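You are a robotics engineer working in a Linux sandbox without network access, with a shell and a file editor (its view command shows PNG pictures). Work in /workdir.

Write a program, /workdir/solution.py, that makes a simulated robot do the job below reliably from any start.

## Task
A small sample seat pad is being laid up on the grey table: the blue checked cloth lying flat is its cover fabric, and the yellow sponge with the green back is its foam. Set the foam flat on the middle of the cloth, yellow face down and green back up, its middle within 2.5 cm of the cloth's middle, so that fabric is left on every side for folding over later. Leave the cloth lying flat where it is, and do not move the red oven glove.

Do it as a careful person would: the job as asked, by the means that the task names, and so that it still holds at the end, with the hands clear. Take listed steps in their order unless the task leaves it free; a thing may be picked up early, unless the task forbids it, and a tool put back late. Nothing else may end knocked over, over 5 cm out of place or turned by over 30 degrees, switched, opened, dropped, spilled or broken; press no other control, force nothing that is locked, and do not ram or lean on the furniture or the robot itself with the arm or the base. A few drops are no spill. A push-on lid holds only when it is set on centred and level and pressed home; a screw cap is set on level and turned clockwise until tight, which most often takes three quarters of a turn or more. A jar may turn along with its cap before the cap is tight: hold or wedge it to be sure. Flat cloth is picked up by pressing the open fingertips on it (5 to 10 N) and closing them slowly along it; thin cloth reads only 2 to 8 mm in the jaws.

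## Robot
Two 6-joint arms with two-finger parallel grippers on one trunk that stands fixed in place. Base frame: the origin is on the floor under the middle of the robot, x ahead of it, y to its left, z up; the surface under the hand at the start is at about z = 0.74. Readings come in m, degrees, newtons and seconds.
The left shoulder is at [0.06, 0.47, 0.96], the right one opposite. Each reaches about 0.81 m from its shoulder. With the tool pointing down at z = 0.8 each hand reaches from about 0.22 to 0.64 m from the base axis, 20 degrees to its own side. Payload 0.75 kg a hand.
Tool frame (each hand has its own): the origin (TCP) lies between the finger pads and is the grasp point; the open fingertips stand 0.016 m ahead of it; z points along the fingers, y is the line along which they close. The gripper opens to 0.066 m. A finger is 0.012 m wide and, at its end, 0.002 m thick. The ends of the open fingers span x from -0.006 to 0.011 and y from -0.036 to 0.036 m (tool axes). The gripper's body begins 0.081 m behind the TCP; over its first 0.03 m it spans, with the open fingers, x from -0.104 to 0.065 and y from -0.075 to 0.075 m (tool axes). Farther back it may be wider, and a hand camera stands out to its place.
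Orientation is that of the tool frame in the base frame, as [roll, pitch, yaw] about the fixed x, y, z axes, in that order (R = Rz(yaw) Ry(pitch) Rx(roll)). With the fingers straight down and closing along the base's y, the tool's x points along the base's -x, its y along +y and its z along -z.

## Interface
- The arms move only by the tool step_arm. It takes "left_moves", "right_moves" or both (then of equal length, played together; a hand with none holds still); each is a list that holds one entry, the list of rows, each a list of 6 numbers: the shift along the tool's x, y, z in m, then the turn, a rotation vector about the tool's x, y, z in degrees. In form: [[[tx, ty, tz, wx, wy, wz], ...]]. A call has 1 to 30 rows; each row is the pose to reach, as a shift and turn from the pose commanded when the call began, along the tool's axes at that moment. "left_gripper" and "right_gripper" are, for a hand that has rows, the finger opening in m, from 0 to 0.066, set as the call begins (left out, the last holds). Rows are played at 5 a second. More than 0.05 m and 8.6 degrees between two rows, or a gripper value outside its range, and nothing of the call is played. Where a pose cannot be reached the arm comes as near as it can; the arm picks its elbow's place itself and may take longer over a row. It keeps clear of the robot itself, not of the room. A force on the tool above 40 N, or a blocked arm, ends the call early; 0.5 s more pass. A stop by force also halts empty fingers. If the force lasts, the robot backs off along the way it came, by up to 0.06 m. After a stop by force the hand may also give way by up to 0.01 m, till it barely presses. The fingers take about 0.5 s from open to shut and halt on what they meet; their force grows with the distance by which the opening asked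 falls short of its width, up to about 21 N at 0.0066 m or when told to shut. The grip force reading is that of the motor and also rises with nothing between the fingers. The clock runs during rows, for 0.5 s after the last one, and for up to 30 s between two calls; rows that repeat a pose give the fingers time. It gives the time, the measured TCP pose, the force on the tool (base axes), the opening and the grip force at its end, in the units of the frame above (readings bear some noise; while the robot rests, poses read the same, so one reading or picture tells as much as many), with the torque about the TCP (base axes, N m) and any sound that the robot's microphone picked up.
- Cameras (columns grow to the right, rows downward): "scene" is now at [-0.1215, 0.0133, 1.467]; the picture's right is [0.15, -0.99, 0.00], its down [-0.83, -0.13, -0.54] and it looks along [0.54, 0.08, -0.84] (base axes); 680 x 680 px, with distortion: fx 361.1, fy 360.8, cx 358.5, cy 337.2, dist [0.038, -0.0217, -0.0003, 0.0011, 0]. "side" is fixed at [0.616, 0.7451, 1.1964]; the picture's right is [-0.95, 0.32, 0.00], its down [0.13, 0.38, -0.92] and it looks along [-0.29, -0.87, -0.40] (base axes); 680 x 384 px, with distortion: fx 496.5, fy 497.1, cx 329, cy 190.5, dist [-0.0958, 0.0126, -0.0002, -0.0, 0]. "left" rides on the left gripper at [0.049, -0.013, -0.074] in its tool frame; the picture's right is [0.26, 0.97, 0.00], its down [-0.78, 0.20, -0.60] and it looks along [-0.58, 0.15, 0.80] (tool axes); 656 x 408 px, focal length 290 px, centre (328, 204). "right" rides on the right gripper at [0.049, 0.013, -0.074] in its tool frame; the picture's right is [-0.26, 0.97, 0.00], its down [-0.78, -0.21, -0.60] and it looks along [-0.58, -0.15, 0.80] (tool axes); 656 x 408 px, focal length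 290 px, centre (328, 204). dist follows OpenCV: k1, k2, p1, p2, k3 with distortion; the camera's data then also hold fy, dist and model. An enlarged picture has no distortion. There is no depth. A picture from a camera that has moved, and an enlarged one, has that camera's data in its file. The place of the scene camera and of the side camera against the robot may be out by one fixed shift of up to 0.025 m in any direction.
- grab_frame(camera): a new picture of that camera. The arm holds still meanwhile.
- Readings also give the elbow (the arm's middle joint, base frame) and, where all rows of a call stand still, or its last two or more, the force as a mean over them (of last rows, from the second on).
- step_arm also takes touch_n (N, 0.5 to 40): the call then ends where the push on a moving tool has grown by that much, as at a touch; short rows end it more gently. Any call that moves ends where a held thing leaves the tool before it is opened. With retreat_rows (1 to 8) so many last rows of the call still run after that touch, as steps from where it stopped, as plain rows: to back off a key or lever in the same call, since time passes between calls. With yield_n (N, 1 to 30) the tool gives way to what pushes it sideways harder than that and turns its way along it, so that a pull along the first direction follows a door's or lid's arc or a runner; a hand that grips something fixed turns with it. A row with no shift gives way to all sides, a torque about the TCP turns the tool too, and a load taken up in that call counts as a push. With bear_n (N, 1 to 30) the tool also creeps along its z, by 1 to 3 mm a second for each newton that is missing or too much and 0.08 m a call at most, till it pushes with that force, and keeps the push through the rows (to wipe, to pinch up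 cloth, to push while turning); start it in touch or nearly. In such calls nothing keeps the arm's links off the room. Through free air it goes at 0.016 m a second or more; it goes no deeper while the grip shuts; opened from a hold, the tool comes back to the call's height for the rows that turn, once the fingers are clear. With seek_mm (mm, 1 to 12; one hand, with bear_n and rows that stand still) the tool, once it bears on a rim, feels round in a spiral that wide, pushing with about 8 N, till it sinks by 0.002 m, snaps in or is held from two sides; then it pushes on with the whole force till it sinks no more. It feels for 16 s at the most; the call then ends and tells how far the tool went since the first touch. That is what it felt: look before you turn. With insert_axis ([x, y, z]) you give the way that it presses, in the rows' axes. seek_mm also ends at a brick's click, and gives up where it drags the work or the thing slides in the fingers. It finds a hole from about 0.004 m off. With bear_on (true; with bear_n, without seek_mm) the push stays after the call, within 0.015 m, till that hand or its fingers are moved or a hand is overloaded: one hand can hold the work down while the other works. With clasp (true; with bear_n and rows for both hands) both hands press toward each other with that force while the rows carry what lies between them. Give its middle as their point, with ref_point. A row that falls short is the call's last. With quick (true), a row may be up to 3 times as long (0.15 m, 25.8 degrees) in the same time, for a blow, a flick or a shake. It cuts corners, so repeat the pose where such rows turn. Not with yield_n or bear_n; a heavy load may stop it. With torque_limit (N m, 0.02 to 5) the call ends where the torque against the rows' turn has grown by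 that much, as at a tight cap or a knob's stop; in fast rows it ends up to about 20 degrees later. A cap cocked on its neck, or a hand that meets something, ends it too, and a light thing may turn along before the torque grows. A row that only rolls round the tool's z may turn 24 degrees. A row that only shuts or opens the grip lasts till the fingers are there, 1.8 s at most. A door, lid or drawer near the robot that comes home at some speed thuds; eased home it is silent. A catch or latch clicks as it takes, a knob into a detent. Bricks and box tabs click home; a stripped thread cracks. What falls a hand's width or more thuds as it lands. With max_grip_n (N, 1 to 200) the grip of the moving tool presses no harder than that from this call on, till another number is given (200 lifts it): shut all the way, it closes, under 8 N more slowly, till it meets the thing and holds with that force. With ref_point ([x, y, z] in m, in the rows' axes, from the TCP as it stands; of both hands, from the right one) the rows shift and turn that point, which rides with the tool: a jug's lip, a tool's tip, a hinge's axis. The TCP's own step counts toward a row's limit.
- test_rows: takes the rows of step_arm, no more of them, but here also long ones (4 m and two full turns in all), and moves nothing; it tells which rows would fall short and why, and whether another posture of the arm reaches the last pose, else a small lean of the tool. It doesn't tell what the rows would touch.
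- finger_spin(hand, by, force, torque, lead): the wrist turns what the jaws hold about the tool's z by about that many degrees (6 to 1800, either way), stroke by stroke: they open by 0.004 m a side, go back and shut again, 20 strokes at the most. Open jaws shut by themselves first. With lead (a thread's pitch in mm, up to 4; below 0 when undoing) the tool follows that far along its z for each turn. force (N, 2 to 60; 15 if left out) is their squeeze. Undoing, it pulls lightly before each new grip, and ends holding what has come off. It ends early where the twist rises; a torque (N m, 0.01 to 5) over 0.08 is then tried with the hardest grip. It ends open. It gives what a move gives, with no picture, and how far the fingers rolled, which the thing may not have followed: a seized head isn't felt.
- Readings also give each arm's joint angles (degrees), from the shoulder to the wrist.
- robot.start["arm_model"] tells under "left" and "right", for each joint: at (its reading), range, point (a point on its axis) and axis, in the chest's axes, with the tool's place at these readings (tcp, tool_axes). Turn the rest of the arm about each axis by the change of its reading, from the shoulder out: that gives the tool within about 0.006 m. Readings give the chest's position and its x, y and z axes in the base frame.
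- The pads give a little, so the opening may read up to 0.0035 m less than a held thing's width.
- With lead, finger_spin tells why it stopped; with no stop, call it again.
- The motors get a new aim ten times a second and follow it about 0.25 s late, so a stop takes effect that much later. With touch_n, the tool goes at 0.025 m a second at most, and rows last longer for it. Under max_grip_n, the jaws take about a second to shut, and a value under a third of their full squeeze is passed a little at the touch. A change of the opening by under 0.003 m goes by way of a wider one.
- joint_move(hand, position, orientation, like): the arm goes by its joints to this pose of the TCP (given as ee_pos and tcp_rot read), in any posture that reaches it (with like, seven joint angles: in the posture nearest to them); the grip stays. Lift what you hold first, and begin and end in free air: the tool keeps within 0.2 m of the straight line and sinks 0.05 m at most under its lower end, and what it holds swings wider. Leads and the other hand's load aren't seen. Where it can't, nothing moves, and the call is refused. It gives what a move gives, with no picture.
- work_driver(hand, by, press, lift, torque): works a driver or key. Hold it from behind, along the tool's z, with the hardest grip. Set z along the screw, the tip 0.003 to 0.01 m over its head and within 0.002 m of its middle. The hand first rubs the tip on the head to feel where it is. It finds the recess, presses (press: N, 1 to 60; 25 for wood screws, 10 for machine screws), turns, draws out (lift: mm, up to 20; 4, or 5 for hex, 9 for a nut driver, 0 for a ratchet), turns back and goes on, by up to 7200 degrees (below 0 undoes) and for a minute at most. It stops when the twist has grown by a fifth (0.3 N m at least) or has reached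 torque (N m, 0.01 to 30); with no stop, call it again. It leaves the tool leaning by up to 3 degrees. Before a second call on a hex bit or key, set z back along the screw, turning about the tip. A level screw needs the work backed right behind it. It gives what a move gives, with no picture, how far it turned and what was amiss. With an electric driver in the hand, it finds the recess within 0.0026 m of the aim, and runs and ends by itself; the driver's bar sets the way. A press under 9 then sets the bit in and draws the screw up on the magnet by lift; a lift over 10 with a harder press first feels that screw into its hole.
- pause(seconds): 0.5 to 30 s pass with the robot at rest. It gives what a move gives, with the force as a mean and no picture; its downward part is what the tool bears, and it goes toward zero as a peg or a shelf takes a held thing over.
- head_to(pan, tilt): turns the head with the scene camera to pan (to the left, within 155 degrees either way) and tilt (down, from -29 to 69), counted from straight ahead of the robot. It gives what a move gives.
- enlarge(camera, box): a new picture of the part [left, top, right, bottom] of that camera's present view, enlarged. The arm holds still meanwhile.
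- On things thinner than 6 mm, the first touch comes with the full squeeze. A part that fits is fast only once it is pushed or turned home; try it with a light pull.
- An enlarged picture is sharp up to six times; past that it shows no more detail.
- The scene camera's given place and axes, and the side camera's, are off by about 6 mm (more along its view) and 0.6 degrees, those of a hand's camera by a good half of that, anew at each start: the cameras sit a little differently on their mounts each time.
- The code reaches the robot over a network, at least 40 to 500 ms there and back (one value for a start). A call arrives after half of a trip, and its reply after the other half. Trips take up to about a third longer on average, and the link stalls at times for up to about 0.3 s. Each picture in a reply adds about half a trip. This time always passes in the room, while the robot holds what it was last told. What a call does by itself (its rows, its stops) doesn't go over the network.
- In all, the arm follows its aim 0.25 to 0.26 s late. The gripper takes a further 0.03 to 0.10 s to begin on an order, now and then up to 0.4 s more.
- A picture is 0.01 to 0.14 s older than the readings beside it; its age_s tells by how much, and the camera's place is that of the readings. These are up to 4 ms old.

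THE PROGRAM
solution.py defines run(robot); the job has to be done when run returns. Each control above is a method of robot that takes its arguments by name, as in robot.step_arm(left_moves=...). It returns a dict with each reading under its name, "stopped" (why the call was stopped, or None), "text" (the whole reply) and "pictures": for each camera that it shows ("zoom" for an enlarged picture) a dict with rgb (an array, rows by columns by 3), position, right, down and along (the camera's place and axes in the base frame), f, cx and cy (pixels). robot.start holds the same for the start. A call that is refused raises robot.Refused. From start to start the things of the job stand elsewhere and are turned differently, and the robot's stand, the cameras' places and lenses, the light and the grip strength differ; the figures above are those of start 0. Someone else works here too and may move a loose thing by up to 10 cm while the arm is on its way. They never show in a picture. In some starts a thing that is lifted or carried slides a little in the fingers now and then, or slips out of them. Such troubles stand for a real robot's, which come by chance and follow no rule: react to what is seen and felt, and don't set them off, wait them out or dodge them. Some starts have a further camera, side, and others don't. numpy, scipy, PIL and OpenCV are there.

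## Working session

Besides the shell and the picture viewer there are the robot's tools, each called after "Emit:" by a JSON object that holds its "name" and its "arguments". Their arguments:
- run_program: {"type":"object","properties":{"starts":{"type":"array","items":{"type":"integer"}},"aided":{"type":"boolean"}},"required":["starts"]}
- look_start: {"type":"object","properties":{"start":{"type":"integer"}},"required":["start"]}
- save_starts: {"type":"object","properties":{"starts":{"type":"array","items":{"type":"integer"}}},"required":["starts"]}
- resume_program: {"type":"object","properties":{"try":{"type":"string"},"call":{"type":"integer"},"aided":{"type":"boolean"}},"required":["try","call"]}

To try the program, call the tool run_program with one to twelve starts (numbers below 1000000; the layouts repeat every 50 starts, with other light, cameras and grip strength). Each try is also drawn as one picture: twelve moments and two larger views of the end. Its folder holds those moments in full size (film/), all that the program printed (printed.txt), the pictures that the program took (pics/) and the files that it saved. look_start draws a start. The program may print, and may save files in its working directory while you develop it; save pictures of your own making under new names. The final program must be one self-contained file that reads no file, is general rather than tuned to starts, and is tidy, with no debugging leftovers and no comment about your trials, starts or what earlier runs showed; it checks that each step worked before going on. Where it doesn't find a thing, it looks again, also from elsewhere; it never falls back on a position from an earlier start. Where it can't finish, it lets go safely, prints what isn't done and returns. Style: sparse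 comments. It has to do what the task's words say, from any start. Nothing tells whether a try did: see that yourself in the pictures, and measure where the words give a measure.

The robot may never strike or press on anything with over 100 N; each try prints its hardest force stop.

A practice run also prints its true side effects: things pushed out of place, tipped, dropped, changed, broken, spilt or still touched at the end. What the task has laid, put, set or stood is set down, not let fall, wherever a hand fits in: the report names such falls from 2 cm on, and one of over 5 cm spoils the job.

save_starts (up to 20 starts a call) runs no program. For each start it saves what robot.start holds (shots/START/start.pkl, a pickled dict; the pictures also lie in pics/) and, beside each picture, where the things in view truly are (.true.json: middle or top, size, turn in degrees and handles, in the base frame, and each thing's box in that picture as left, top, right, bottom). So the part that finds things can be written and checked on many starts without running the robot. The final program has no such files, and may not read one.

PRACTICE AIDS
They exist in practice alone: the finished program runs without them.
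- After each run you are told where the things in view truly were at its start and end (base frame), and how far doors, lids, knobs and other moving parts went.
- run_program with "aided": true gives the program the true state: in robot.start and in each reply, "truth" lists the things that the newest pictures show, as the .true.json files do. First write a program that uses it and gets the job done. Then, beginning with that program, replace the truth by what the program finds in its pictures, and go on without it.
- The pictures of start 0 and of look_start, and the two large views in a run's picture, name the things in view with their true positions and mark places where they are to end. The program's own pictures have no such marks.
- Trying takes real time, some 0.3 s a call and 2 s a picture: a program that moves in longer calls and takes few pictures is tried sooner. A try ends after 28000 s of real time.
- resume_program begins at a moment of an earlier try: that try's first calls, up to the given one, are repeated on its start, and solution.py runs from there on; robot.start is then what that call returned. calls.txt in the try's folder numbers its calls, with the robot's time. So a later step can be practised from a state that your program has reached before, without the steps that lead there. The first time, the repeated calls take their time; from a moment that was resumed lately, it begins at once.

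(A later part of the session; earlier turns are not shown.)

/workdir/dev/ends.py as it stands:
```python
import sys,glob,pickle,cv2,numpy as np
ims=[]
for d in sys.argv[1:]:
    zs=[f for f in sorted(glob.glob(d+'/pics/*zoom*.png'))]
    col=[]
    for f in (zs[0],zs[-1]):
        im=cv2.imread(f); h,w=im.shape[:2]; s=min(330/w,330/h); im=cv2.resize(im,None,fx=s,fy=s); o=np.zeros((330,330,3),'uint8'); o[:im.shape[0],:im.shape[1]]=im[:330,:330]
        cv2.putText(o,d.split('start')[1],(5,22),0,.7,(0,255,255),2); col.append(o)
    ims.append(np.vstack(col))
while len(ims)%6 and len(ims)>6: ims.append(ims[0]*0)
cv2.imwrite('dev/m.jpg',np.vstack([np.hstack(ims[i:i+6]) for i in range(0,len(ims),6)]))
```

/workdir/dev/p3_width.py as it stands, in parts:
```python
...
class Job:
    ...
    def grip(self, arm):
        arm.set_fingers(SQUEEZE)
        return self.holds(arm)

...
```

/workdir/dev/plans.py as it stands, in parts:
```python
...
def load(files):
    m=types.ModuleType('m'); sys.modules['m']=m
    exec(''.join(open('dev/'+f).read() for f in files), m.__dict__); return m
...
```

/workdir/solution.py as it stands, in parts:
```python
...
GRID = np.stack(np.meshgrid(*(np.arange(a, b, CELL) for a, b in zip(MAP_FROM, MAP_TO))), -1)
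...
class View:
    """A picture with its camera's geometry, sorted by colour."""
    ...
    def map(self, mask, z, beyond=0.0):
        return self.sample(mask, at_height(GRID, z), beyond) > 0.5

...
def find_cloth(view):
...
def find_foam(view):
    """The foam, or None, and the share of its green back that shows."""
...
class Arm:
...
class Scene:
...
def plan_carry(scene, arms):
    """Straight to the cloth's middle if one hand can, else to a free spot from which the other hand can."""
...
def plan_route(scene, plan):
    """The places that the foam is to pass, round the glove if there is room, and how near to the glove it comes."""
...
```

```bash
cd /workdir && cat > dev/routes.py <<'E'
import sys,pickle,glob,time
import numpy as np
sys.path.insert(0,'.')
import solution as m
class R:
    def test_rows(s,**k): return {'text':''}
seen=set()
for d in sorted(glob.glob('runs/01[5-9]_*')+glob.glob('runs/02[0-3]_*'),key=lambda d:int(d.split('start')[1])%50):
    n=int(d.split('start')[1])
    fs=sorted(glob.glob(d+'/c*_scene.pkl'))
    if n%50 in seen or len(fs)<2: continue
    seen.add(n%50)
    o,z=(pickle.load(open(f,'rb')) for f in fs[:2])
    v=m.View(list(z['pictures'].values())[0]); ov=m.View(list(o['pictures'].values())[0])
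    cloth=m.find_cloth(v); foam,bare=m.find_foam(v); glove=m.GRID[ov.map(ov.red,.76)][::5]
    if foam is None: continue
    sc=m.Scene(cloth,foam,bare,glove,cloth.xy); arms=[m.Arm(R(),z,h) for h in ('left','right')]
    if not sc.foam_free: continue
    p=m.plan_carry(sc,arms); t=time.process_time(); r,g=m.plan_route(sc,p); t=time.process_time()-t
    old=m.Scene.surely_on_table; m.Scene.surely_on_table=lambda s,xy:False; g0=m.plan_route(sc,p)[1]; m.Scene.surely_on_table=old
    print(n,p.grip.arm.name,foam.xy.round(3),[(x.xy.round(3).tolist(),round(x.yaw-foam.yaw)) for x in r],f'gap {g0:.3f}->{g:.3f} {t:.2f}s', len(glove))
sc.glove=np.zeros((0,2)); print(m.plan_route(sc,p) if sc.foam else '')
E
python3 dev/routes.py
```

```text
200 right [0.29  0.023] [([0.359, -0.154], 1)] gap 0.025->0.025 0.09s 1851
201 left [0.414 0.239] [([0.376, -0.102], -90)] gap 0.025->0.025 0.07s 1890
203 left [0.351 0.297] [([0.374, -0.06], 0)] gap 0.025->0.025 0.08s 1799
204 left [0.387 0.195] [([0.42, -0.045], 0)] gap 0.025->0.025 0.08s 1772
205 right [0.277 0.09 ] [([0.446, -0.11], 0)] gap 0.025->0.025 0.08s 1775
209 right [0.318 0.159] [([0.417, -0.149], -90)] gap 0.025->0.025 0.07s 1842
211 left [0.285 0.155] [([0.338, -0.091], 0)] gap 0.025->0.025 0.08s 1646
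212 left [0.303 0.174] [([0.422, -0.104], -90)] gap 0.025->0.025 0.04s 1808
213 left [0.287 0.147] [([0.34, -0.051], 1)] gap 0.025->0.025 0.08s 1782
215 left [0.31 0.22] [([0.366, -0.102], -90)] gap 0.025->0.025 0.08s 1797
217 left [0.316 0.262] [([0.4, -0.101], -89)] gap 0.025->0.025 0.07s 1695
219 right [0.37  0.151] [([0.542, -0.193], -1)] gap 0.025->0.025 0.06s 1805
220 left [0.321 0.171] [([0.328, -0.099], 1)] gap 0.025->0.025 0.08s 1760
221 left [0.341 0.132] [([0.37, -0.053], 0)] gap 0.025->0.025 0.08s 1546
222 right [0.285 0.122] [([0.311, -0.063], 0), ([0.444, -0.194], 1)] gap 0.005->0.025 0.05s 1786
223 right [0.323 0.04 ] [([0.508, -0.15], 1)] gap 0.025->0.025 0.07s 1832
224 right [0.315 0.095] [([0.476, -0.103], 0)] gap 0.025->0.025 0.09s 1830
226 right [0.29  0.065] [([0.365, -0.147], 0)] gap 0.025->0.025 0.07s 1490
227 right [0.373 0.074] [([0.565, -0.095], 0)] gap 0.025->0.025 0.06s 1869
229 left [0.359 0.258] [([0.327, -0.133], -89)] gap 0.025->0.025 0.07s 1715
230 left [0.325 0.259] [([0.362, -0.101], -89)] gap 0.025->0.025 0.09s 1823
231 right [0.331 0.042] [([0.497, -0.142], 1)] gap 0.025->0.025 0.07s 1766
233 right [0.283 0.103] [([0.413, -0.097], 1)] gap 0.025->0.025 0.07s 1732
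234 left [0.408 0.156] [([0.376, -0.095], 0)] gap 0.025->0.025 0.07s 1837
235 left [0.288 0.187] [([0.451, 0.011], 2)] gap 0.025->0.025 0.07s 1747
236 right [0.444 0.104] [([0.398, -0.015], -45), ([0.412, -0.141], -90)] gap 0.023->0.025 0.09s 1697
237 right [0.316 0.15 ] [([0.408, -0.15], -90)] gap 0.025->0.025 0.08s 1845
238 left [0.287 0.205] [([0.288, 0.016], -44), ([0.402, -0.135], -89)] gap -0.012->0.013 0.04s 1749
239 right [0.405 0.057] [([0.41, -0.151], 0)] gap 0.025->0.025 0.08s 1775
240 left [0.338 0.206] [([0.356, -0.097], 0)] gap 0.025->0.025 0.07s 1749
241 right [0.36  0.129] [([0.465, -0.188], -90)] gap 0.025->0.025 0.06s 1752
242 right [0.431 0.037] [([0.372, -0.152], 0)] gap 0.015->0.015 0.09s 1836
243 right [0.331 0.165] [([0.474, -0.207], -89)] gap 0.025->0.025 0.06s 1930
244 right [0.33  0.018] [([0.515, -0.165], 0)] gap 0.025->0.025 0.07s 1834
245 right [0.46 0.07] [([0.362, -0.155], -89)] gap 0.017->0.017 0.08s 1813
247 right [0.297 0.095] [([0.405, -0.087], 0)] gap 0.025->0.025 0.08s 1664
248 left [0.374 0.143] [([0.336, -0.078], 1)] gap 0.025->0.025 0.08s 1744
([Slab(xy=array([ 0.33596974, -0.07843091]), yaw=np.float64(90.57407142376593), half=array([0.0475, 0.0323]), top=np.float64(0.776))], np.float64(0.025))
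```

Emit:
{"name": "run_program", "arguments": {"starts": [638,688,588,672,686]}}

```text
start 638: the program ran to its end; ended at 31 s after 27 calls; force stops 0; side effects: none; picture: runs/039_start638/film.png
truly, at the start (base frame, m): sponge middle [0.296, 0.197, 0.756]; staff table top [0.48, -0.225, 0.74], turned 90.0 degrees; oven glove middle [0.454, 0.129, 0.754], turned 90.0 degrees; tea towel middle [0.42, -0.152, 0.743], its own corners [[0.587, -0.266, 0.741], [0.585, -0.261, 0.743], [0.578, -0.262, 0.744], [0.574, -0.262, 0.746]], 26% lying open
truly, at the end (base frame, m): sponge middle [0.416, -0.153, 0.76]; staff table top [0.48, -0.225, 0.74], turned 90.0 degrees; tea towel middle [0.42, -0.152, 0.743], its own corners [[0.587, -0.266, 0.741], [0.585, -0.261, 0.743], [0.578, -0.262, 0.744], [0.574, -0.262, 0.746]], 26% lying open; oven glove middle [0.454, 0.129, 0.754], turned 90.0 degrees
Done: the foam lies on the middle of the cloth.

start 688: the program ran to its end; ended at 39 s after 27 calls; force stops 0; side effects: none; picture: runs/039_start688/film.png
truly, at the start (base frame, m): sponge middle [0.296, 0.197, 0.756]; staff table top [0.48, -0.225, 0.74], turned 90.0 degrees; tea towel middle [0.42, -0.152, 0.743], its own corners [[0.587, -0.266, 0.741], [0.585, -0.261, 0.743], [0.578, -0.262, 0.744], [0.574, -0.262, 0.746]], 26% lying open; oven glove middle [0.454, 0.129, 0.754], turned 90.0 degrees
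truly, at the end (base frame, m): sponge middle [0.424, -0.148, 0.76]; staff table top [0.48, -0.225, 0.74], turned 90.0 degrees; tea towel middle [0.42, -0.152, 0.743], its own corners [[0.587, -0.266, 0.741], [0.585, -0.261, 0.743], [0.578, -0.262, 0.744], [0.574, -0.262, 0.746]], 26% lying open; oven glove middle [0.454, 0.129, 0.754], turned 90.0 degrees
Done: the foam lies on the middle of the cloth.

start 588: the program ran to its end; ended at 36 s after 26 calls; force stops 0; side effects: none; picture: runs/039_start588/film.png
truly, at the start (base frame, m): sponge middle [0.296, 0.197, 0.756]; staff table top [0.48, -0.225, 0.74], turned 90.0 degrees; oven glove middle [0.454, 0.129, 0.754], turned 90.0 degrees; tea towel middle [0.42, -0.152, 0.743], its own corners [[0.587, -0.266, 0.741], [0.585, -0.261, 0.743], [0.578, -0.262, 0.744], [0.574, -0.262, 0.746]], 26% lying open
truly, at the end (base frame, m): sponge middle [0.424, -0.148, 0.76]; staff table top [0.48, -0.225, 0.74], turned 90.0 degrees; tea towel middle [0.42, -0.152, 0.743], its own corners [[0.587, -0.266, 0.741], [0.585, -0.261, 0.743], [0.578, -0.262, 0.744], [0.574, -0.262, 0.746]], 26% lying open; oven glove middle [0.454, 0.129, 0.754], turned 90.0 degrees
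Done: the foam lies on the middle of the cloth.

start 672: the program ran to its end; ended at 44 s after 33 calls; force stops 0; side effects: none; picture: runs/039_start672/film.png
truly, at the start (base frame, m): sponge middle [0.308, 0.126, 0.756]; staff table top [0.53, -0.275, 0.74], turned 90.0 degrees; tea towel middle [0.47, -0.202, 0.743], its own corners [[0.637, -0.316, 0.741], [0.635, -0.311, 0.743], [0.628, -0.312, 0.744], [0.624, -0.312, 0.746]], 26% lying open; oven glove middle [0.509, 0.079, 0.754], turned 90.0 degrees
truly, at the end (base frame, m): sponge middle [0.468, -0.2, 0.76]; staff table top [0.53, -0.275, 0.74], turned 90.0 degrees; tea towel middle [0.47, -0.202, 0.743], its own corners [[0.637, -0.316, 0.741], [0.635, -0.311, 0.743], [0.628, -0.312, 0.744], [0.624, -0.312, 0.746]], 26% lying open; oven glove middle [0.509, 0.079, 0.754], turned 90.0 degrees
Done: the foam lies on the middle of the cloth.

start 686: the program ran to its end; ended at 33 s after 26 calls; force stops 0; side effects: none; picture: runs/039_start686/film.png
truly, at the start (base frame, m): sponge middle [0.457, 0.101, 0.756]; staff table top [0.48, -0.225, 0.74], turned 90.0 degrees; tea towel middle [0.422, -0.151, 0.744], its own corners [[0.589, -0.263, 0.741], [0.587, -0.259, 0.743], [0.581, -0.261, 0.744], [0.575, -0.261, 0.746]], 25% lying open; oven glove middle [0.618, -0.015, 0.754], turned 90.0 degrees
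truly, at the end (base frame, m): sponge middle [0.428, -0.151, 0.76]; staff table top [0.48, -0.225, 0.74], turned 90.0 degrees; tea towel middle [0.422, -0.151, 0.744], its own corners [[0.589, -0.263, 0.741], [0.587, -0.259, 0.743], [0.581, -0.261, 0.744], [0.575, -0.261, 0.746]], 25% lying open
Done: the foam lies on the middle of the cloth.
```

```bash
cd /workdir && python3 dev/ends.py runs/034_start602 runs/035_start610 runs/036_start625 runs/036_start628 runs/038_start646 runs/035_start612 runs/034_start608 runs/035_start614 runs/035_start616 runs/035_start618 runs/037_start632 runs/038_start649
```

```text
(no output)
```

View /workdir/dev/m.jpg

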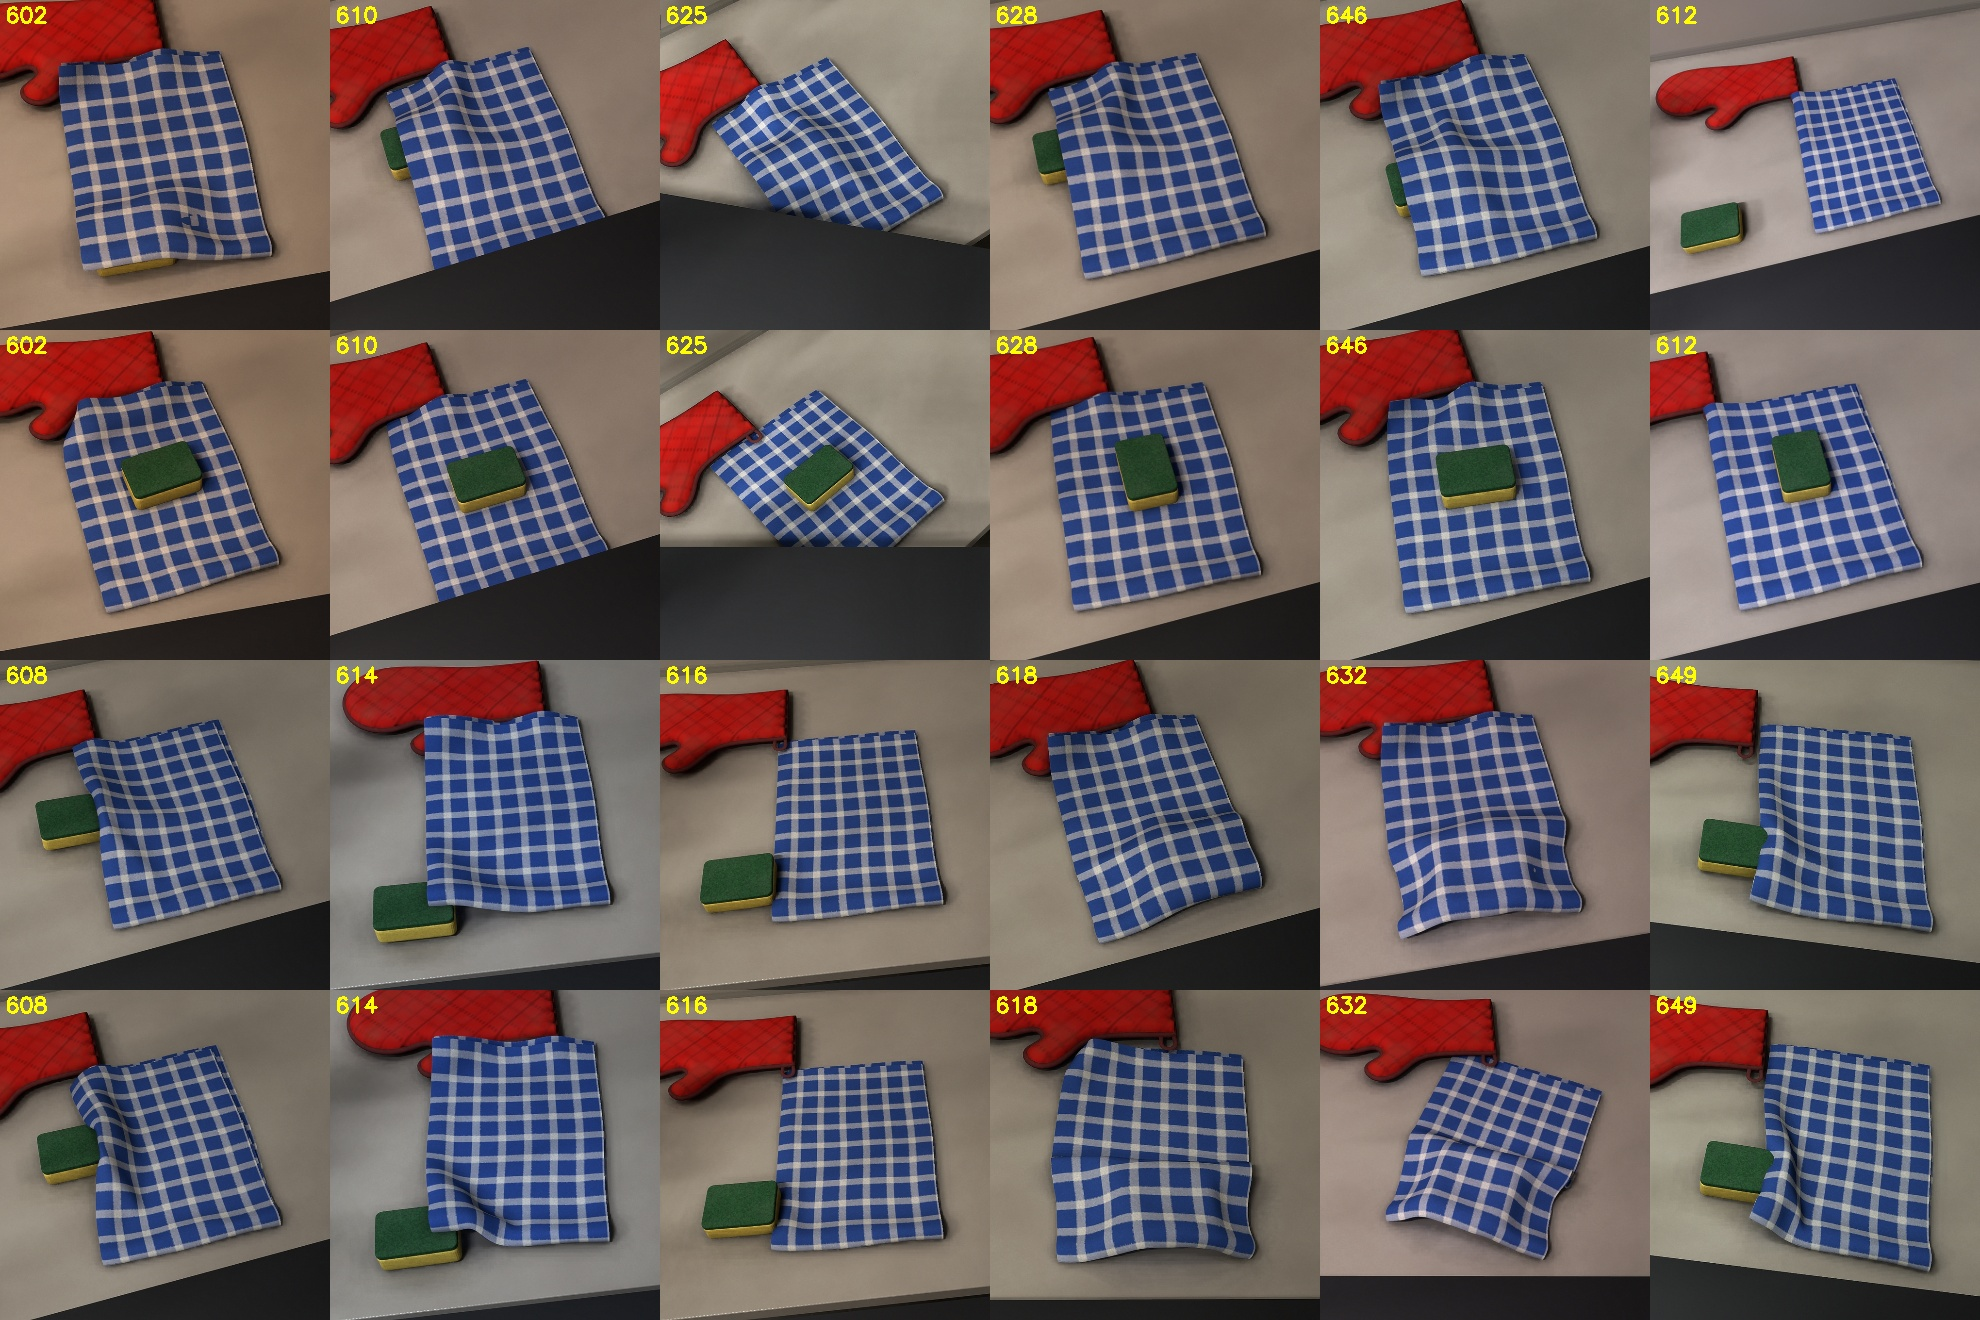

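```bash
cd /workdir && md5sum solution.py && cp solution.py dev/clean_v39.py && python3 - <<'E'
import ast,re
s=open('solution.py').read(); t=ast.parse(s)
names={n.name for n in ast.walk(t) if isinstance(n,(ast.FunctionDef,ast.ClassDef))}|{x.id for n in t.body if isinstance(n,ast.Assign) for x in n.targets}|{a.asname or a.name for n in t.body if isinstance(n,(ast.Import,ast.ImportFrom)) for a in n.names}
print('unused:',[n for n in names if len(re.findall(r'\b'+n+r'\b',s))<2])
E
grep -n '#' solution.py; sed -n '/^def plan_carry/,/^def plan_draw/p;/    def carry/,/    def draw_out/p' solution.py
```

```text
b23a1f09887054fa205597e3966c4708  solution.py
unused: []
40:# Maps are views from above of this part of the room; rows run along y, columns along x.
277:        # An outline well inside the shape is only the edge of something in front of it.
355:    # How far friction makes each moving joint trail its aim.
498:        # A fit that comes out too low must not lead the fingertips into the table.
802:        # The foam sags in the fingers: it goes higher over the glove, or over cloth that has lain on it.
861:        # A brisk pull leaves the light foam behind.
def plan_carry(scene, arms):
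    """Straight to the cloth's middle if one hand can, else to a free spot from which the other hand can."""
    cloth, foam, middle = scene.cloth, scene.foam, scene.middles.mean(0)
    plan = cheapest(carries(scene, arms, foam, middle), foam)
    spots = sorted(GRID[::10, ::10].reshape(-1, 2), key=lambda spot: np.linalg.norm(spot - BOTH_HANDS))
    for spot, (giver, taker) in product(spots, permutations(arms)):
        if plan:
            return plan
        if scene.surely_on_table(spot) and abs(cloth.distance(spot)) > 0.075:
            plan = cheapest([first for first in carries(scene, [giver], foam, spot)
                             if scene.glove_gap(first.goal.points()) > 0.03
                             and carries(scene, [taker], first.goal, middle, most_strain=0.3)], foam)
    raise Unfinished("no hand can bring the foam to the cloth's middle")


def plan_route(scene, plan):
    """The places that the foam is to pass, round the glove if there is room, and how near to the glove it comes."""
    foam, goal = scene.foam, plan.goal

    def between(a, b, done):
        return replace(a, xy=a.xy + done * (b.xy - a.xy), yaw=a.yaw + done * (b.yaw - a.yaw))

    def gap(route):
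        return min(between(a, b, done).distance(scene.glove).min(initial=GLOVE_BERTH)
                   for a, b in zip([foam] + route, route) for done in np.linspace(0, 1, 20))

    routes = [[goal]]
    for aside, turned in product((0.03, -0.03, 0.06, -0.06, 0.09, -0.09), (0.5, 0)):
        xy = (foam.xy + goal.xy) / 2 + aside * unit(bearing(goal.xy - foam.xy) + 90)
        halfway = replace(between(foam, goal, turned), xy=xy)
        if scene.surely_on_table(xy) and plan.grip.strain(halfway, scene) < 1:
            routes.append([halfway, goal])
    route = max(routes, key=gap)
    return route, gap(route)


def plan_draw(scene, arms):
    def carry(self, scene):
        if scene.bare < 0.7:
            raise Unfinished("the foam does not lie with its green back up")
        plan = plan_carry(scene, self.arms)
        grip, arm = plan.grip, plan.grip.arm
        foam = self.pick(grip, scene.foam, [(0.0007 * grip.tilt, 0.1), (0.004, 0.04)])
        if foam is None:
            return
        route, glove_gap = plan_route(scene, plan)
        route = [place.moved_like(scene.foam, foam, scene.scale) for place in route]
        goal = route[-1]
        # The foam sags in the fingers: it goes higher over the glove, or over cloth that has lain on it.
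        high = min(foam.top, goal.top) + LIFT + max(0.03 * (glove_gap < 0.005), 0.02 * (self.cloth_home is not None))
        if not (arm.bring(*grip.pose(foam, up=high - foam.top), 0.06)
                and all(arm.bring(*grip.pose(place, up=high - place.top), 0.1) for place in route)
                and arm.bring(*grip.pose(goal), 0.04)):
            arm.missed.append(grip.facing(foam))
        arm.let_go(grip.pose(goal)[0][2])

    def draw_out(self, scene, plan):
```

Emit:
{"name": "run_program", "arguments": {"starts": [700,701,702,703,704,705,706,707,708,709]}}

```text
start 700: the program ran to its end; ended at 32 s after 26 calls; force stops 0; side effects: none; picture: runs/040_start700/film.png
truly, at the start (base frame, m): sponge middle [0.299, 0.03, 0.756]; staff table top [0.43, -0.225, 0.74], turned 90.0 degrees; tea towel middle [0.37, -0.152, 0.743], its own corners [[0.537, -0.266, 0.741], [0.535, -0.261, 0.743], [0.528, -0.262, 0.744], [0.524, -0.262, 0.746]], 26% lying open; oven glove middle [0.568, 0.08, 0.754], turned 90.0 degrees
truly, at the end (base frame, m): sponge middle [0.375, -0.147, 0.76]; staff table top [0.43, -0.225, 0.74], turned 90.0 degrees; tea towel middle [0.372, -0.151, 0.743], its own corners [[0.537, -0.265, 0.741], [0.535, -0.26, 0.743], [0.528, -0.262, 0.744], [0.524, -0.261, 0.746]], 26% lying open
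Done: the foam lies on the middle of the cloth.

start 701: the program ran to its end; ended at 39 s after 25 calls; force stops 0; side effects: none; picture: runs/040_start701/film.png
truly, at the start (base frame, m): sponge middle [0.411, 0.243, 0.756]; staff table top [0.43, -0.175, 0.74], turned 90.0 degrees; tea towel middle [0.37, -0.102, 0.743], its own corners [[0.537, -0.216, 0.741], [0.535, -0.211, 0.743], [0.528, -0.212, 0.744], [0.524, -0.212, 0.746]], 26% lying open; oven glove middle [0.568, 0.125, 0.754], turned 90.0 degrees
truly, at the end (base frame, m): sponge middle [0.366, -0.104, 0.76]; staff table top [0.43, -0.175, 0.74], turned 90.0 degrees; tea towel middle [0.37, -0.102, 0.743], its own corners [[0.537, -0.216, 0.741], [0.535, -0.211, 0.743], [0.528, -0.212, 0.744], [0.524, -0.212, 0.746]], 26% lying open; oven glove middle [0.568, 0.125, 0.754], turned 90.0 degrees
Done: the foam lies on the middle of the cloth.

start 702: the program ran to its end; ended at 94 s after 73 calls; force stops 0; side effects: none; picture: runs/040_start702/film.png
truly, at the start (base frame, m): sponge middle [0.298, 0.003, 0.756]; staff table top [0.48, -0.125, 0.74], turned 90.0 degrees; tea towel middle [0.418, -0.051, 0.751], its own corners [[0.585, -0.16, 0.741], [0.583, -0.156, 0.743], [0.577, -0.158, 0.744], [0.572, -0.157, 0.746]], 25% lying open; oven glove middle [0.618, 0.064, 0.754], turned 90.0 degrees
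truly, at the end (base frame, m): sponge middle [0.429, -0.052, 0.76]; staff table top [0.48, -0.125, 0.74], turned 90.0 degrees; tea towel middle [0.422, -0.054, 0.745], its own corners [[0.597, -0.148, 0.741], [0.595, -0.143, 0.744], [0.589, -0.146, 0.747], [0.585, -0.145, 0.748]], 25% lying open
Done: the foam lies on the middle of the cloth.

start 703: the program ran to its end; ended at 30 s after 26 calls; force stops 0; side effects: none; picture: runs/040_start703/film.png
truly, at the start (base frame, m): sponge middle [0.345, 0.314, 0.756]; staff table top [0.43, -0.125, 0.74], turned 90.0 degrees; tea towel middle [0.37, -0.052, 0.743], its own corners [[0.537, -0.166, 0.741], [0.535, -0.161, 0.743], [0.529, -0.162, 0.744], [0.524, -0.162, 0.746]], 26% lying open; oven glove middle [0.535, 0.229, 0.754], turned 90.0 degrees
truly, at the end (base frame, m): sponge middle [0.369, -0.049, 0.76]; staff table top [0.43, -0.125, 0.74], turned 90.0 degrees; oven glove middle [0.535, 0.229, 0.754], turned 90.0 degrees; tea towel middle [0.37, -0.052, 0.743], its own corners [[0.537, -0.166, 0.741], [0.535, -0.161, 0.743], [0.529, -0.162, 0.744], [0.524, -0.162, 0.746]], 26% lying open
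Done: the foam lies on the middle of the cloth.

start 704: the program ran to its end; ended at 29 s after 25 calls; force stops 0; side effects: none; picture: runs/040_start704/film.png
truly, at the start (base frame, m): sponge middle [0.392, 0.197, 0.756]; staff table top [0.48, -0.125, 0.74], turned 90.0 degrees; tea towel middle [0.42, -0.052, 0.743], its own corners [[0.587, -0.166, 0.741], [0.585, -0.161, 0.743], [0.578, -0.162, 0.744], [0.574, -0.162, 0.746]], 26% lying open; oven glove middle [0.618, 0.288, 0.754], turned 90.0 degrees
truly, at the end (base frame, m): sponge middle [0.418, -0.05, 0.76]; staff table top [0.48, -0.125, 0.74], turned 90.0 degrees; oven glove middle [0.618, 0.288, 0.754], turned 90.0 degrees; tea towel middle [0.42, -0.052, 0.743], its own corners [[0.587, -0.166, 0.741], [0.585, -0.161, 0.743], [0.578, -0.162, 0.744], [0.574, -0.162, 0.746]], 26% lying open
Done: the foam lies on the middle of the cloth.

start 705: the program ran to its end; ended at 36 s after 24 calls; force stops 0; side effects: none; picture: runs/040_start705/film.png
truly, at the start (base frame, m): sponge middle [0.297, 0.104, 0.756]; staff table top [0.53, -0.175, 0.74], turned 90.0 degrees; tea towel middle [0.47, -0.101, 0.743], its own corners [[0.637, -0.216, 0.741], [0.635, -0.211, 0.743], [0.629, -0.212, 0.744], [0.624, -0.212, 0.746]], 26% lying open; oven glove middle [0.514, 0.179, 0.754], turned 90.0 degrees
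truly, at the end (base frame, m): sponge middle [0.471, -0.101, 0.76]; staff table top [0.53, -0.175, 0.74], turned 90.0 degrees; oven glove middle [0.514, 0.179, 0.754], turned 90.0 degrees; tea towel middle [0.47, -0.101, 0.743], its own corners [[0.637, -0.216, 0.741], [0.635, -0.211, 0.743], [0.629, -0.212, 0.744], [0.624, -0.212, 0.746]], 26% lying open
Done: the foam lies on the middle of the cloth.

start 706: the program ran to its end; ended at 53 s after 52 calls; force stops 0; side effects: none; picture: runs/040_start706/film.png
truly, at the start (base frame, m): sponge middle [0.326, 0.012, 0.756]; staff table top [0.43, -0.175, 0.74], turned 90.0 degrees; tea towel middle [0.37, -0.099, 0.748], its own corners [[0.536, -0.211, 0.741], [0.533, -0.207, 0.743], [0.527, -0.209, 0.744], [0.522, -0.208, 0.746]], 25% lying open; oven glove middle [0.568, 0.126, 0.754], turned 90.0 degrees
truly, at the end (base frame, m): sponge middle [0.372, -0.102, 0.76]; staff table top [0.43, -0.175, 0.74], turned 90.0 degrees; tea towel middle [0.369, -0.099, 0.743], its own corners [[0.536, -0.211, 0.741], [0.533, -0.208, 0.743], [0.527, -0.209, 0.744], [0.522, -0.209, 0.746]], 26% lying open; oven glove middle [0.568, 0.126, 0.754], turned 90.0 degrees
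Done: the foam lies on the middle of the cloth.

start 707: the program ran to its end; ended at 55 s after 52 calls; force stops 0; side effects: none; picture: runs/040_start707/film.png
truly, at the start (base frame, m): sponge middle [0.313, 0.003, 0.756]; staff table top [0.48, -0.175, 0.74], turned 90.0 degrees; tea towel middle [0.418, -0.1, 0.748], its own corners [[0.584, -0.212, 0.741], [0.583, -0.208, 0.743], [0.577, -0.21, 0.744], [0.572, -0.209, 0.746]], 25% lying open; oven glove middle [0.618, 0.097, 0.754], turned 90.0 degrees
truly, at the end (base frame, m): sponge middle [0.424, -0.099, 0.76]; staff table top [0.48, -0.175, 0.74], turned 90.0 degrees; tea towel middle [0.418, -0.099, 0.743], its own corners [[0.585, -0.212, 0.741], [0.583, -0.208, 0.743], [0.577, -0.209, 0.744], [0.572, -0.208, 0.746]], 26% lying open
Done: the foam lies on the middle of the cloth.

start 708: the program ran to its end; ended at 62 s after 56 calls; force stops 0; side effects: none; picture: runs/040_start708/film.png
truly, at the start (base frame, m): sponge middle [0.435, 0.046, 0.761]; staff table top [0.48, -0.175, 0.74], turned 90.0 degrees; oven glove middle [0.618, 0.135, 0.754], turned 90.0 degrees; tea towel middle [0.42, -0.094, 0.747], its own corners [[0.585, -0.211, 0.741], [0.583, -0.206, 0.743], [0.581, -0.2, 0.744], [0.574, -0.198, 0.746]], 25% lying open
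truly, at the end (base frame, m): sponge middle [0.442, 0.048, 0.756]; staff table top [0.48, -0.175, 0.74], turned 90.0 degrees; tea towel middle [0.419, -0.082, 0.747], its own corners [[0.577, -0.207, 0.741], [0.575, -0.202, 0.743], [0.574, -0.196, 0.744], [0.566, -0.193, 0.746]], 26% lying open
Not done: the foam is caught in the cloth.

start 709: the program ran to its end; ended at 43 s after 25 calls; force stops 0; side effects: none; picture: runs/040_start709/film.png
truly, at the start (base frame, m): sponge middle [0.32, 0.162, 0.756]; staff table top [0.48, -0.225, 0.74], turned 90.0 degrees; tea towel middle [0.42, -0.152, 0.743], its own corners [[0.587, -0.266, 0.741], [0.585, -0.261, 0.743], [0.578, -0.262, 0.744], [0.574, -0.262, 0.746]], 26% lying open; oven glove middle [0.674, 0.129, 0.754], turned 90.0 degrees
truly, at the end (base frame, m): sponge middle [0.426, -0.149, 0.76]; staff table top [0.48, -0.225, 0.74], turned 90.0 degrees; tea towel middle [0.42, -0.152, 0.743], its own corners [[0.587, -0.266, 0.741], [0.585, -0.261, 0.743], [0.578, -0.262, 0.744], [0.574, -0.262, 0.746]], 26% lying open
Done: the foam lies on the middle of the cloth.
```

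Emit:
{"name": "run_program", "arguments": {"starts": [710,711,712,713,714,715,716,717,718,719]}}

```text
start 710: the program ran to its end; ended at 84 s after 74 calls; force stops 0; side effects: none; picture: runs/041_start710/film.png
truly, at the start (base frame, m): sponge middle [0.404, -0.01, 0.756]; staff table top [0.43, -0.175, 0.74], turned 90.0 degrees; tea towel middle [0.371, -0.099, 0.749], its own corners [[0.538, -0.208, 0.741], [0.536, -0.204, 0.743], [0.53, -0.205, 0.744], [0.525, -0.205, 0.746]], 25% lying open; oven glove middle [0.568, 0.059, 0.754], turned 90.0 degrees
truly, at the end (base frame, m): sponge middle [0.377, -0.103, 0.76]; staff table top [0.43, -0.175, 0.74], turned 90.0 degrees; tea towel middle [0.375, -0.105, 0.744], its own corners [[0.542, -0.213, 0.741], [0.541, -0.21, 0.743], [0.534, -0.212, 0.744], [0.529, -0.212, 0.746]], 26% lying open
Done: the foam lies on the middle of the cloth.

start 711: the program ran to its end; ended at 33 s after 27 calls; force stops 0; side effects: none; picture: runs/041_start711/film.png
truly, at the start (base frame, m): sponge middle [0.31, 0.154, 0.756]; staff table top [0.43, -0.175, 0.74], turned 90.0 degrees; tea towel middle [0.373, -0.1, 0.744], its own corners [[0.539, -0.213, 0.741], [0.537, -0.209, 0.743], [0.532, -0.21, 0.744], [0.527, -0.209, 0.746]], 26% lying open; oven glove middle [0.568, 0.051, 0.754], turned 90.0 degrees
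truly, at the end (base frame, m): sponge middle [0.379, -0.099, 0.76]; staff table top [0.43, -0.175, 0.74], turned 90.0 degrees; tea towel middle [0.373, -0.1, 0.744], its own corners [[0.539, -0.213, 0.741], [0.537, -0.209, 0.743], [0.532, -0.21, 0.744], [0.527, -0.209, 0.746]], 26% lying open
Done: the foam lies on the middle of the cloth.

start 712: the program ran to its end; ended at 41 s after 32 calls; force stops 0; side effects: none; picture: runs/041_start712/film.png
truly, at the start (base frame, m): sponge middle [0.305, 0.186, 0.756]; staff table top [0.48, -0.175, 0.74], turned 90.0 degrees; tea towel middle [0.421, -0.1, 0.743], its own corners [[0.587, -0.216, 0.741], [0.586, -0.211, 0.743], [0.58, -0.211, 0.744], [0.578, -0.205, 0.746]], 26% lying open; oven glove middle [0.618, 0.145, 0.754], turned 90.0 degrees
truly, at the end (base frame, m): sponge middle [0.433, -0.103, 0.76]; staff table top [0.48, -0.175, 0.74], turned 90.0 degrees; tea towel middle [0.421, -0.1, 0.743], its own corners [[0.587, -0.216, 0.741], [0.586, -0.211, 0.743], [0.58, -0.211, 0.744], [0.578, -0.205, 0.746]], 26% lying open; oven glove middle [0.618, 0.145, 0.754], turned 90.0 degrees
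Done: the foam lies on the middle of the cloth.

start 713: the program ran to its end; ended at 35 s after 26 calls; force stops 0; side effects: none; picture: runs/041_start713/film.png
truly, at the start (base frame, m): sponge middle [0.313, 0.152, 0.756]; staff table top [0.43, -0.125, 0.74], turned 90.0 degrees; tea towel middle [0.37, -0.052, 0.743], its own corners [[0.537, -0.166, 0.741], [0.535, -0.161, 0.743], [0.528, -0.162, 0.744], [0.524, -0.162, 0.746]], 26% lying open; oven glove middle [0.602, 0.229, 0.754], turned 90.0 degrees
truly, at the end (base frame, m): sponge middle [0.368, -0.047, 0.76]; staff table top [0.43, -0.125, 0.74], turned 90.0 degrees; oven glove middle [0.602, 0.229, 0.754], turned 90.0 degrees; tea towel middle [0.37, -0.052, 0.743], its own corners [[0.537, -0.166, 0.741], [0.535, -0.161, 0.743], [0.529, -0.162, 0.744], [0.524, -0.162, 0.746]], 26% lying open
Done: the foam lies on the middle of the cloth.

start 714: the program ran to its end; ended at 30 s after 30 calls; force stops 0; side effects: none; picture: runs/041_start714/film.png
truly, at the start (base frame, m): sponge middle [0.314, 0.132, 0.76]; staff table top [0.53, -0.075, 0.74], turned 90.0 degrees; tea towel middle [0.466, 0.002, 0.748], its own corners [[0.633, -0.106, 0.741], [0.631, -0.102, 0.746], [0.625, -0.105, 0.751], [0.62, -0.105, 0.752]], 26% lying open; oven glove middle [0.668, 0.088, 0.754], turned 90.0 degrees
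truly, at the end (base frame, m): sponge middle [0.318, 0.138, 0.757]; staff table top [0.53, -0.075, 0.74], turned 90.0 degrees
Not done: the foam is caught in the cloth.

start 715: the program ran to its end; ended at 33 s after 27 calls; force stops 0; side effects: none; picture: runs/041_start715/film.png
truly, at the start (base frame, m): sponge middle [0.305, 0.228, 0.756]; staff table top [0.43, -0.175, 0.74], turned 90.0 degrees; tea towel middle [0.37, -0.102, 0.743], its own corners [[0.537, -0.216, 0.741], [0.535, -0.211, 0.743], [0.528, -0.212, 0.744], [0.524, -0.212, 0.746]], 26% lying open; oven glove middle [0.66, 0.178, 0.754], turned 91.0 degrees
truly, at the end (base frame, m): sponge middle [0.364, -0.099, 0.76]; staff table top [0.43, -0.175, 0.74], turned 90.0 degrees; tea towel middle [0.37, -0.102, 0.743], its own corners [[0.537, -0.216, 0.741], [0.535, -0.211, 0.743], [0.528, -0.212, 0.744], [0.524, -0.212, 0.746]], 26% lying open
Done: the foam lies on the middle of the cloth.

start 716: the program ran to its end; ended at 35 s after 30 calls; force stops 0; side effects: none; picture: runs/041_start716/film.png
truly, at the start (base frame, m): sponge middle [0.361, 0.159, 0.758]; staff table top [0.53, -0.075, 0.74], turned 90.0 degrees; tea towel middle [0.47, -0.002, 0.743], its own corners [[0.637, -0.116, 0.741], [0.635, -0.111, 0.743], [0.628, -0.112, 0.744], [0.624, -0.112, 0.746]], 26% lying open; oven glove middle [0.668, 0.249, 0.754], turned 90.0 degrees
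truly, at the end (base frame, m): sponge middle [0.364, 0.164, 0.758]; staff table top [0.53, -0.075, 0.74], turned 90.0 degrees; oven glove middle [0.668, 0.249, 0.754], turned 90.0 degrees
Not done: the foam is caught in the cloth.

start 717: the program ran to its end; ended at 45 s after 27 calls; force stops 0; side effects: none; picture: runs/041_start717/film.png
truly, at the start (base frame, m): sponge middle [0.33, 0.278, 0.756]; staff table top [0.48, -0.175, 0.74], turned 90.0 degrees; tea towel middle [0.42, -0.102, 0.743], its own corners [[0.587, -0.216, 0.741], [0.585, -0.211, 0.743], [0.578, -0.212, 0.744], [0.574, -0.212, 0.746]], 26% lying open; oven glove middle [0.552, 0.179, 0.754], turned 90.0 degrees
truly, at the end (base frame, m): sponge middle [0.417, -0.093, 0.76]; staff table top [0.48, -0.175, 0.74], turned 90.0 degrees; tea towel middle [0.42, -0.102, 0.743], its own corners [[0.587, -0.216, 0.741], [0.585, -0.211, 0.743], [0.578, -0.212, 0.744], [0.574, -0.212, 0.746]], 26% lying open; oven glove middle [0.552, 0.179, 0.754], turned 90.0 degrees
Done: the foam lies on the middle of the cloth.

start 718: the program ran to its end; ended at 117 s after 109 calls; force stops 0; side effects: none; picture: runs/041_start718/film.png
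truly, at the start (base frame, m): staff table top [0.48, -0.175, 0.74], turned 90.0 degrees; tea towel middle [0.416, -0.103, 0.753], its own corners [[0.58, -0.214, 0.741], [0.578, -0.209, 0.743], [0.572, -0.211, 0.745], [0.567, -0.211, 0.747]], 24% lying open; oven glove middle [0.618, -0.003, 0.754], turned 90.0 degrees
truly, at the end (base frame, m): staff table top [0.48, -0.175, 0.74], turned 90.0 degrees; tea towel middle [0.419, -0.115, 0.751], its own corners [[0.515, -0.281, 0.741], [0.515, -0.278, 0.743], [0.509, -0.277, 0.744], [0.506, -0.274, 0.746]], 24% lying open
Not done: the foam was not found.

start 719: the program ran to its end; ended at 34 s after 25 calls; force stops 0; side effects: none; picture: runs/041_start719/film.png
truly, at the start (base frame, m): sponge middle [0.391, 0.152, 0.756]; staff table top [0.63, -0.275, 0.74], turned 90.0 degrees; tea towel middle [0.57, -0.202, 0.743], its own corners [[0.737, -0.316, 0.741], [0.735, -0.311, 0.743], [0.728, -0.312, 0.744], [0.724, -0.312, 0.746]], 26% lying open
truly, at the end (base frame, m): sponge middle [0.575, -0.196, 0.76]; staff table top [0.63, -0.275, 0.74], turned 90.0 degrees; tea towel middle [0.57, -0.202, 0.743], its own corners [[0.737, -0.316, 0.741], [0.735, -0.311, 0.743], [0.728, -0.312, 0.744], [0.724, -0.312, 0.746]], 26% lying open
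Done: the foam lies on the middle of the cloth.
```

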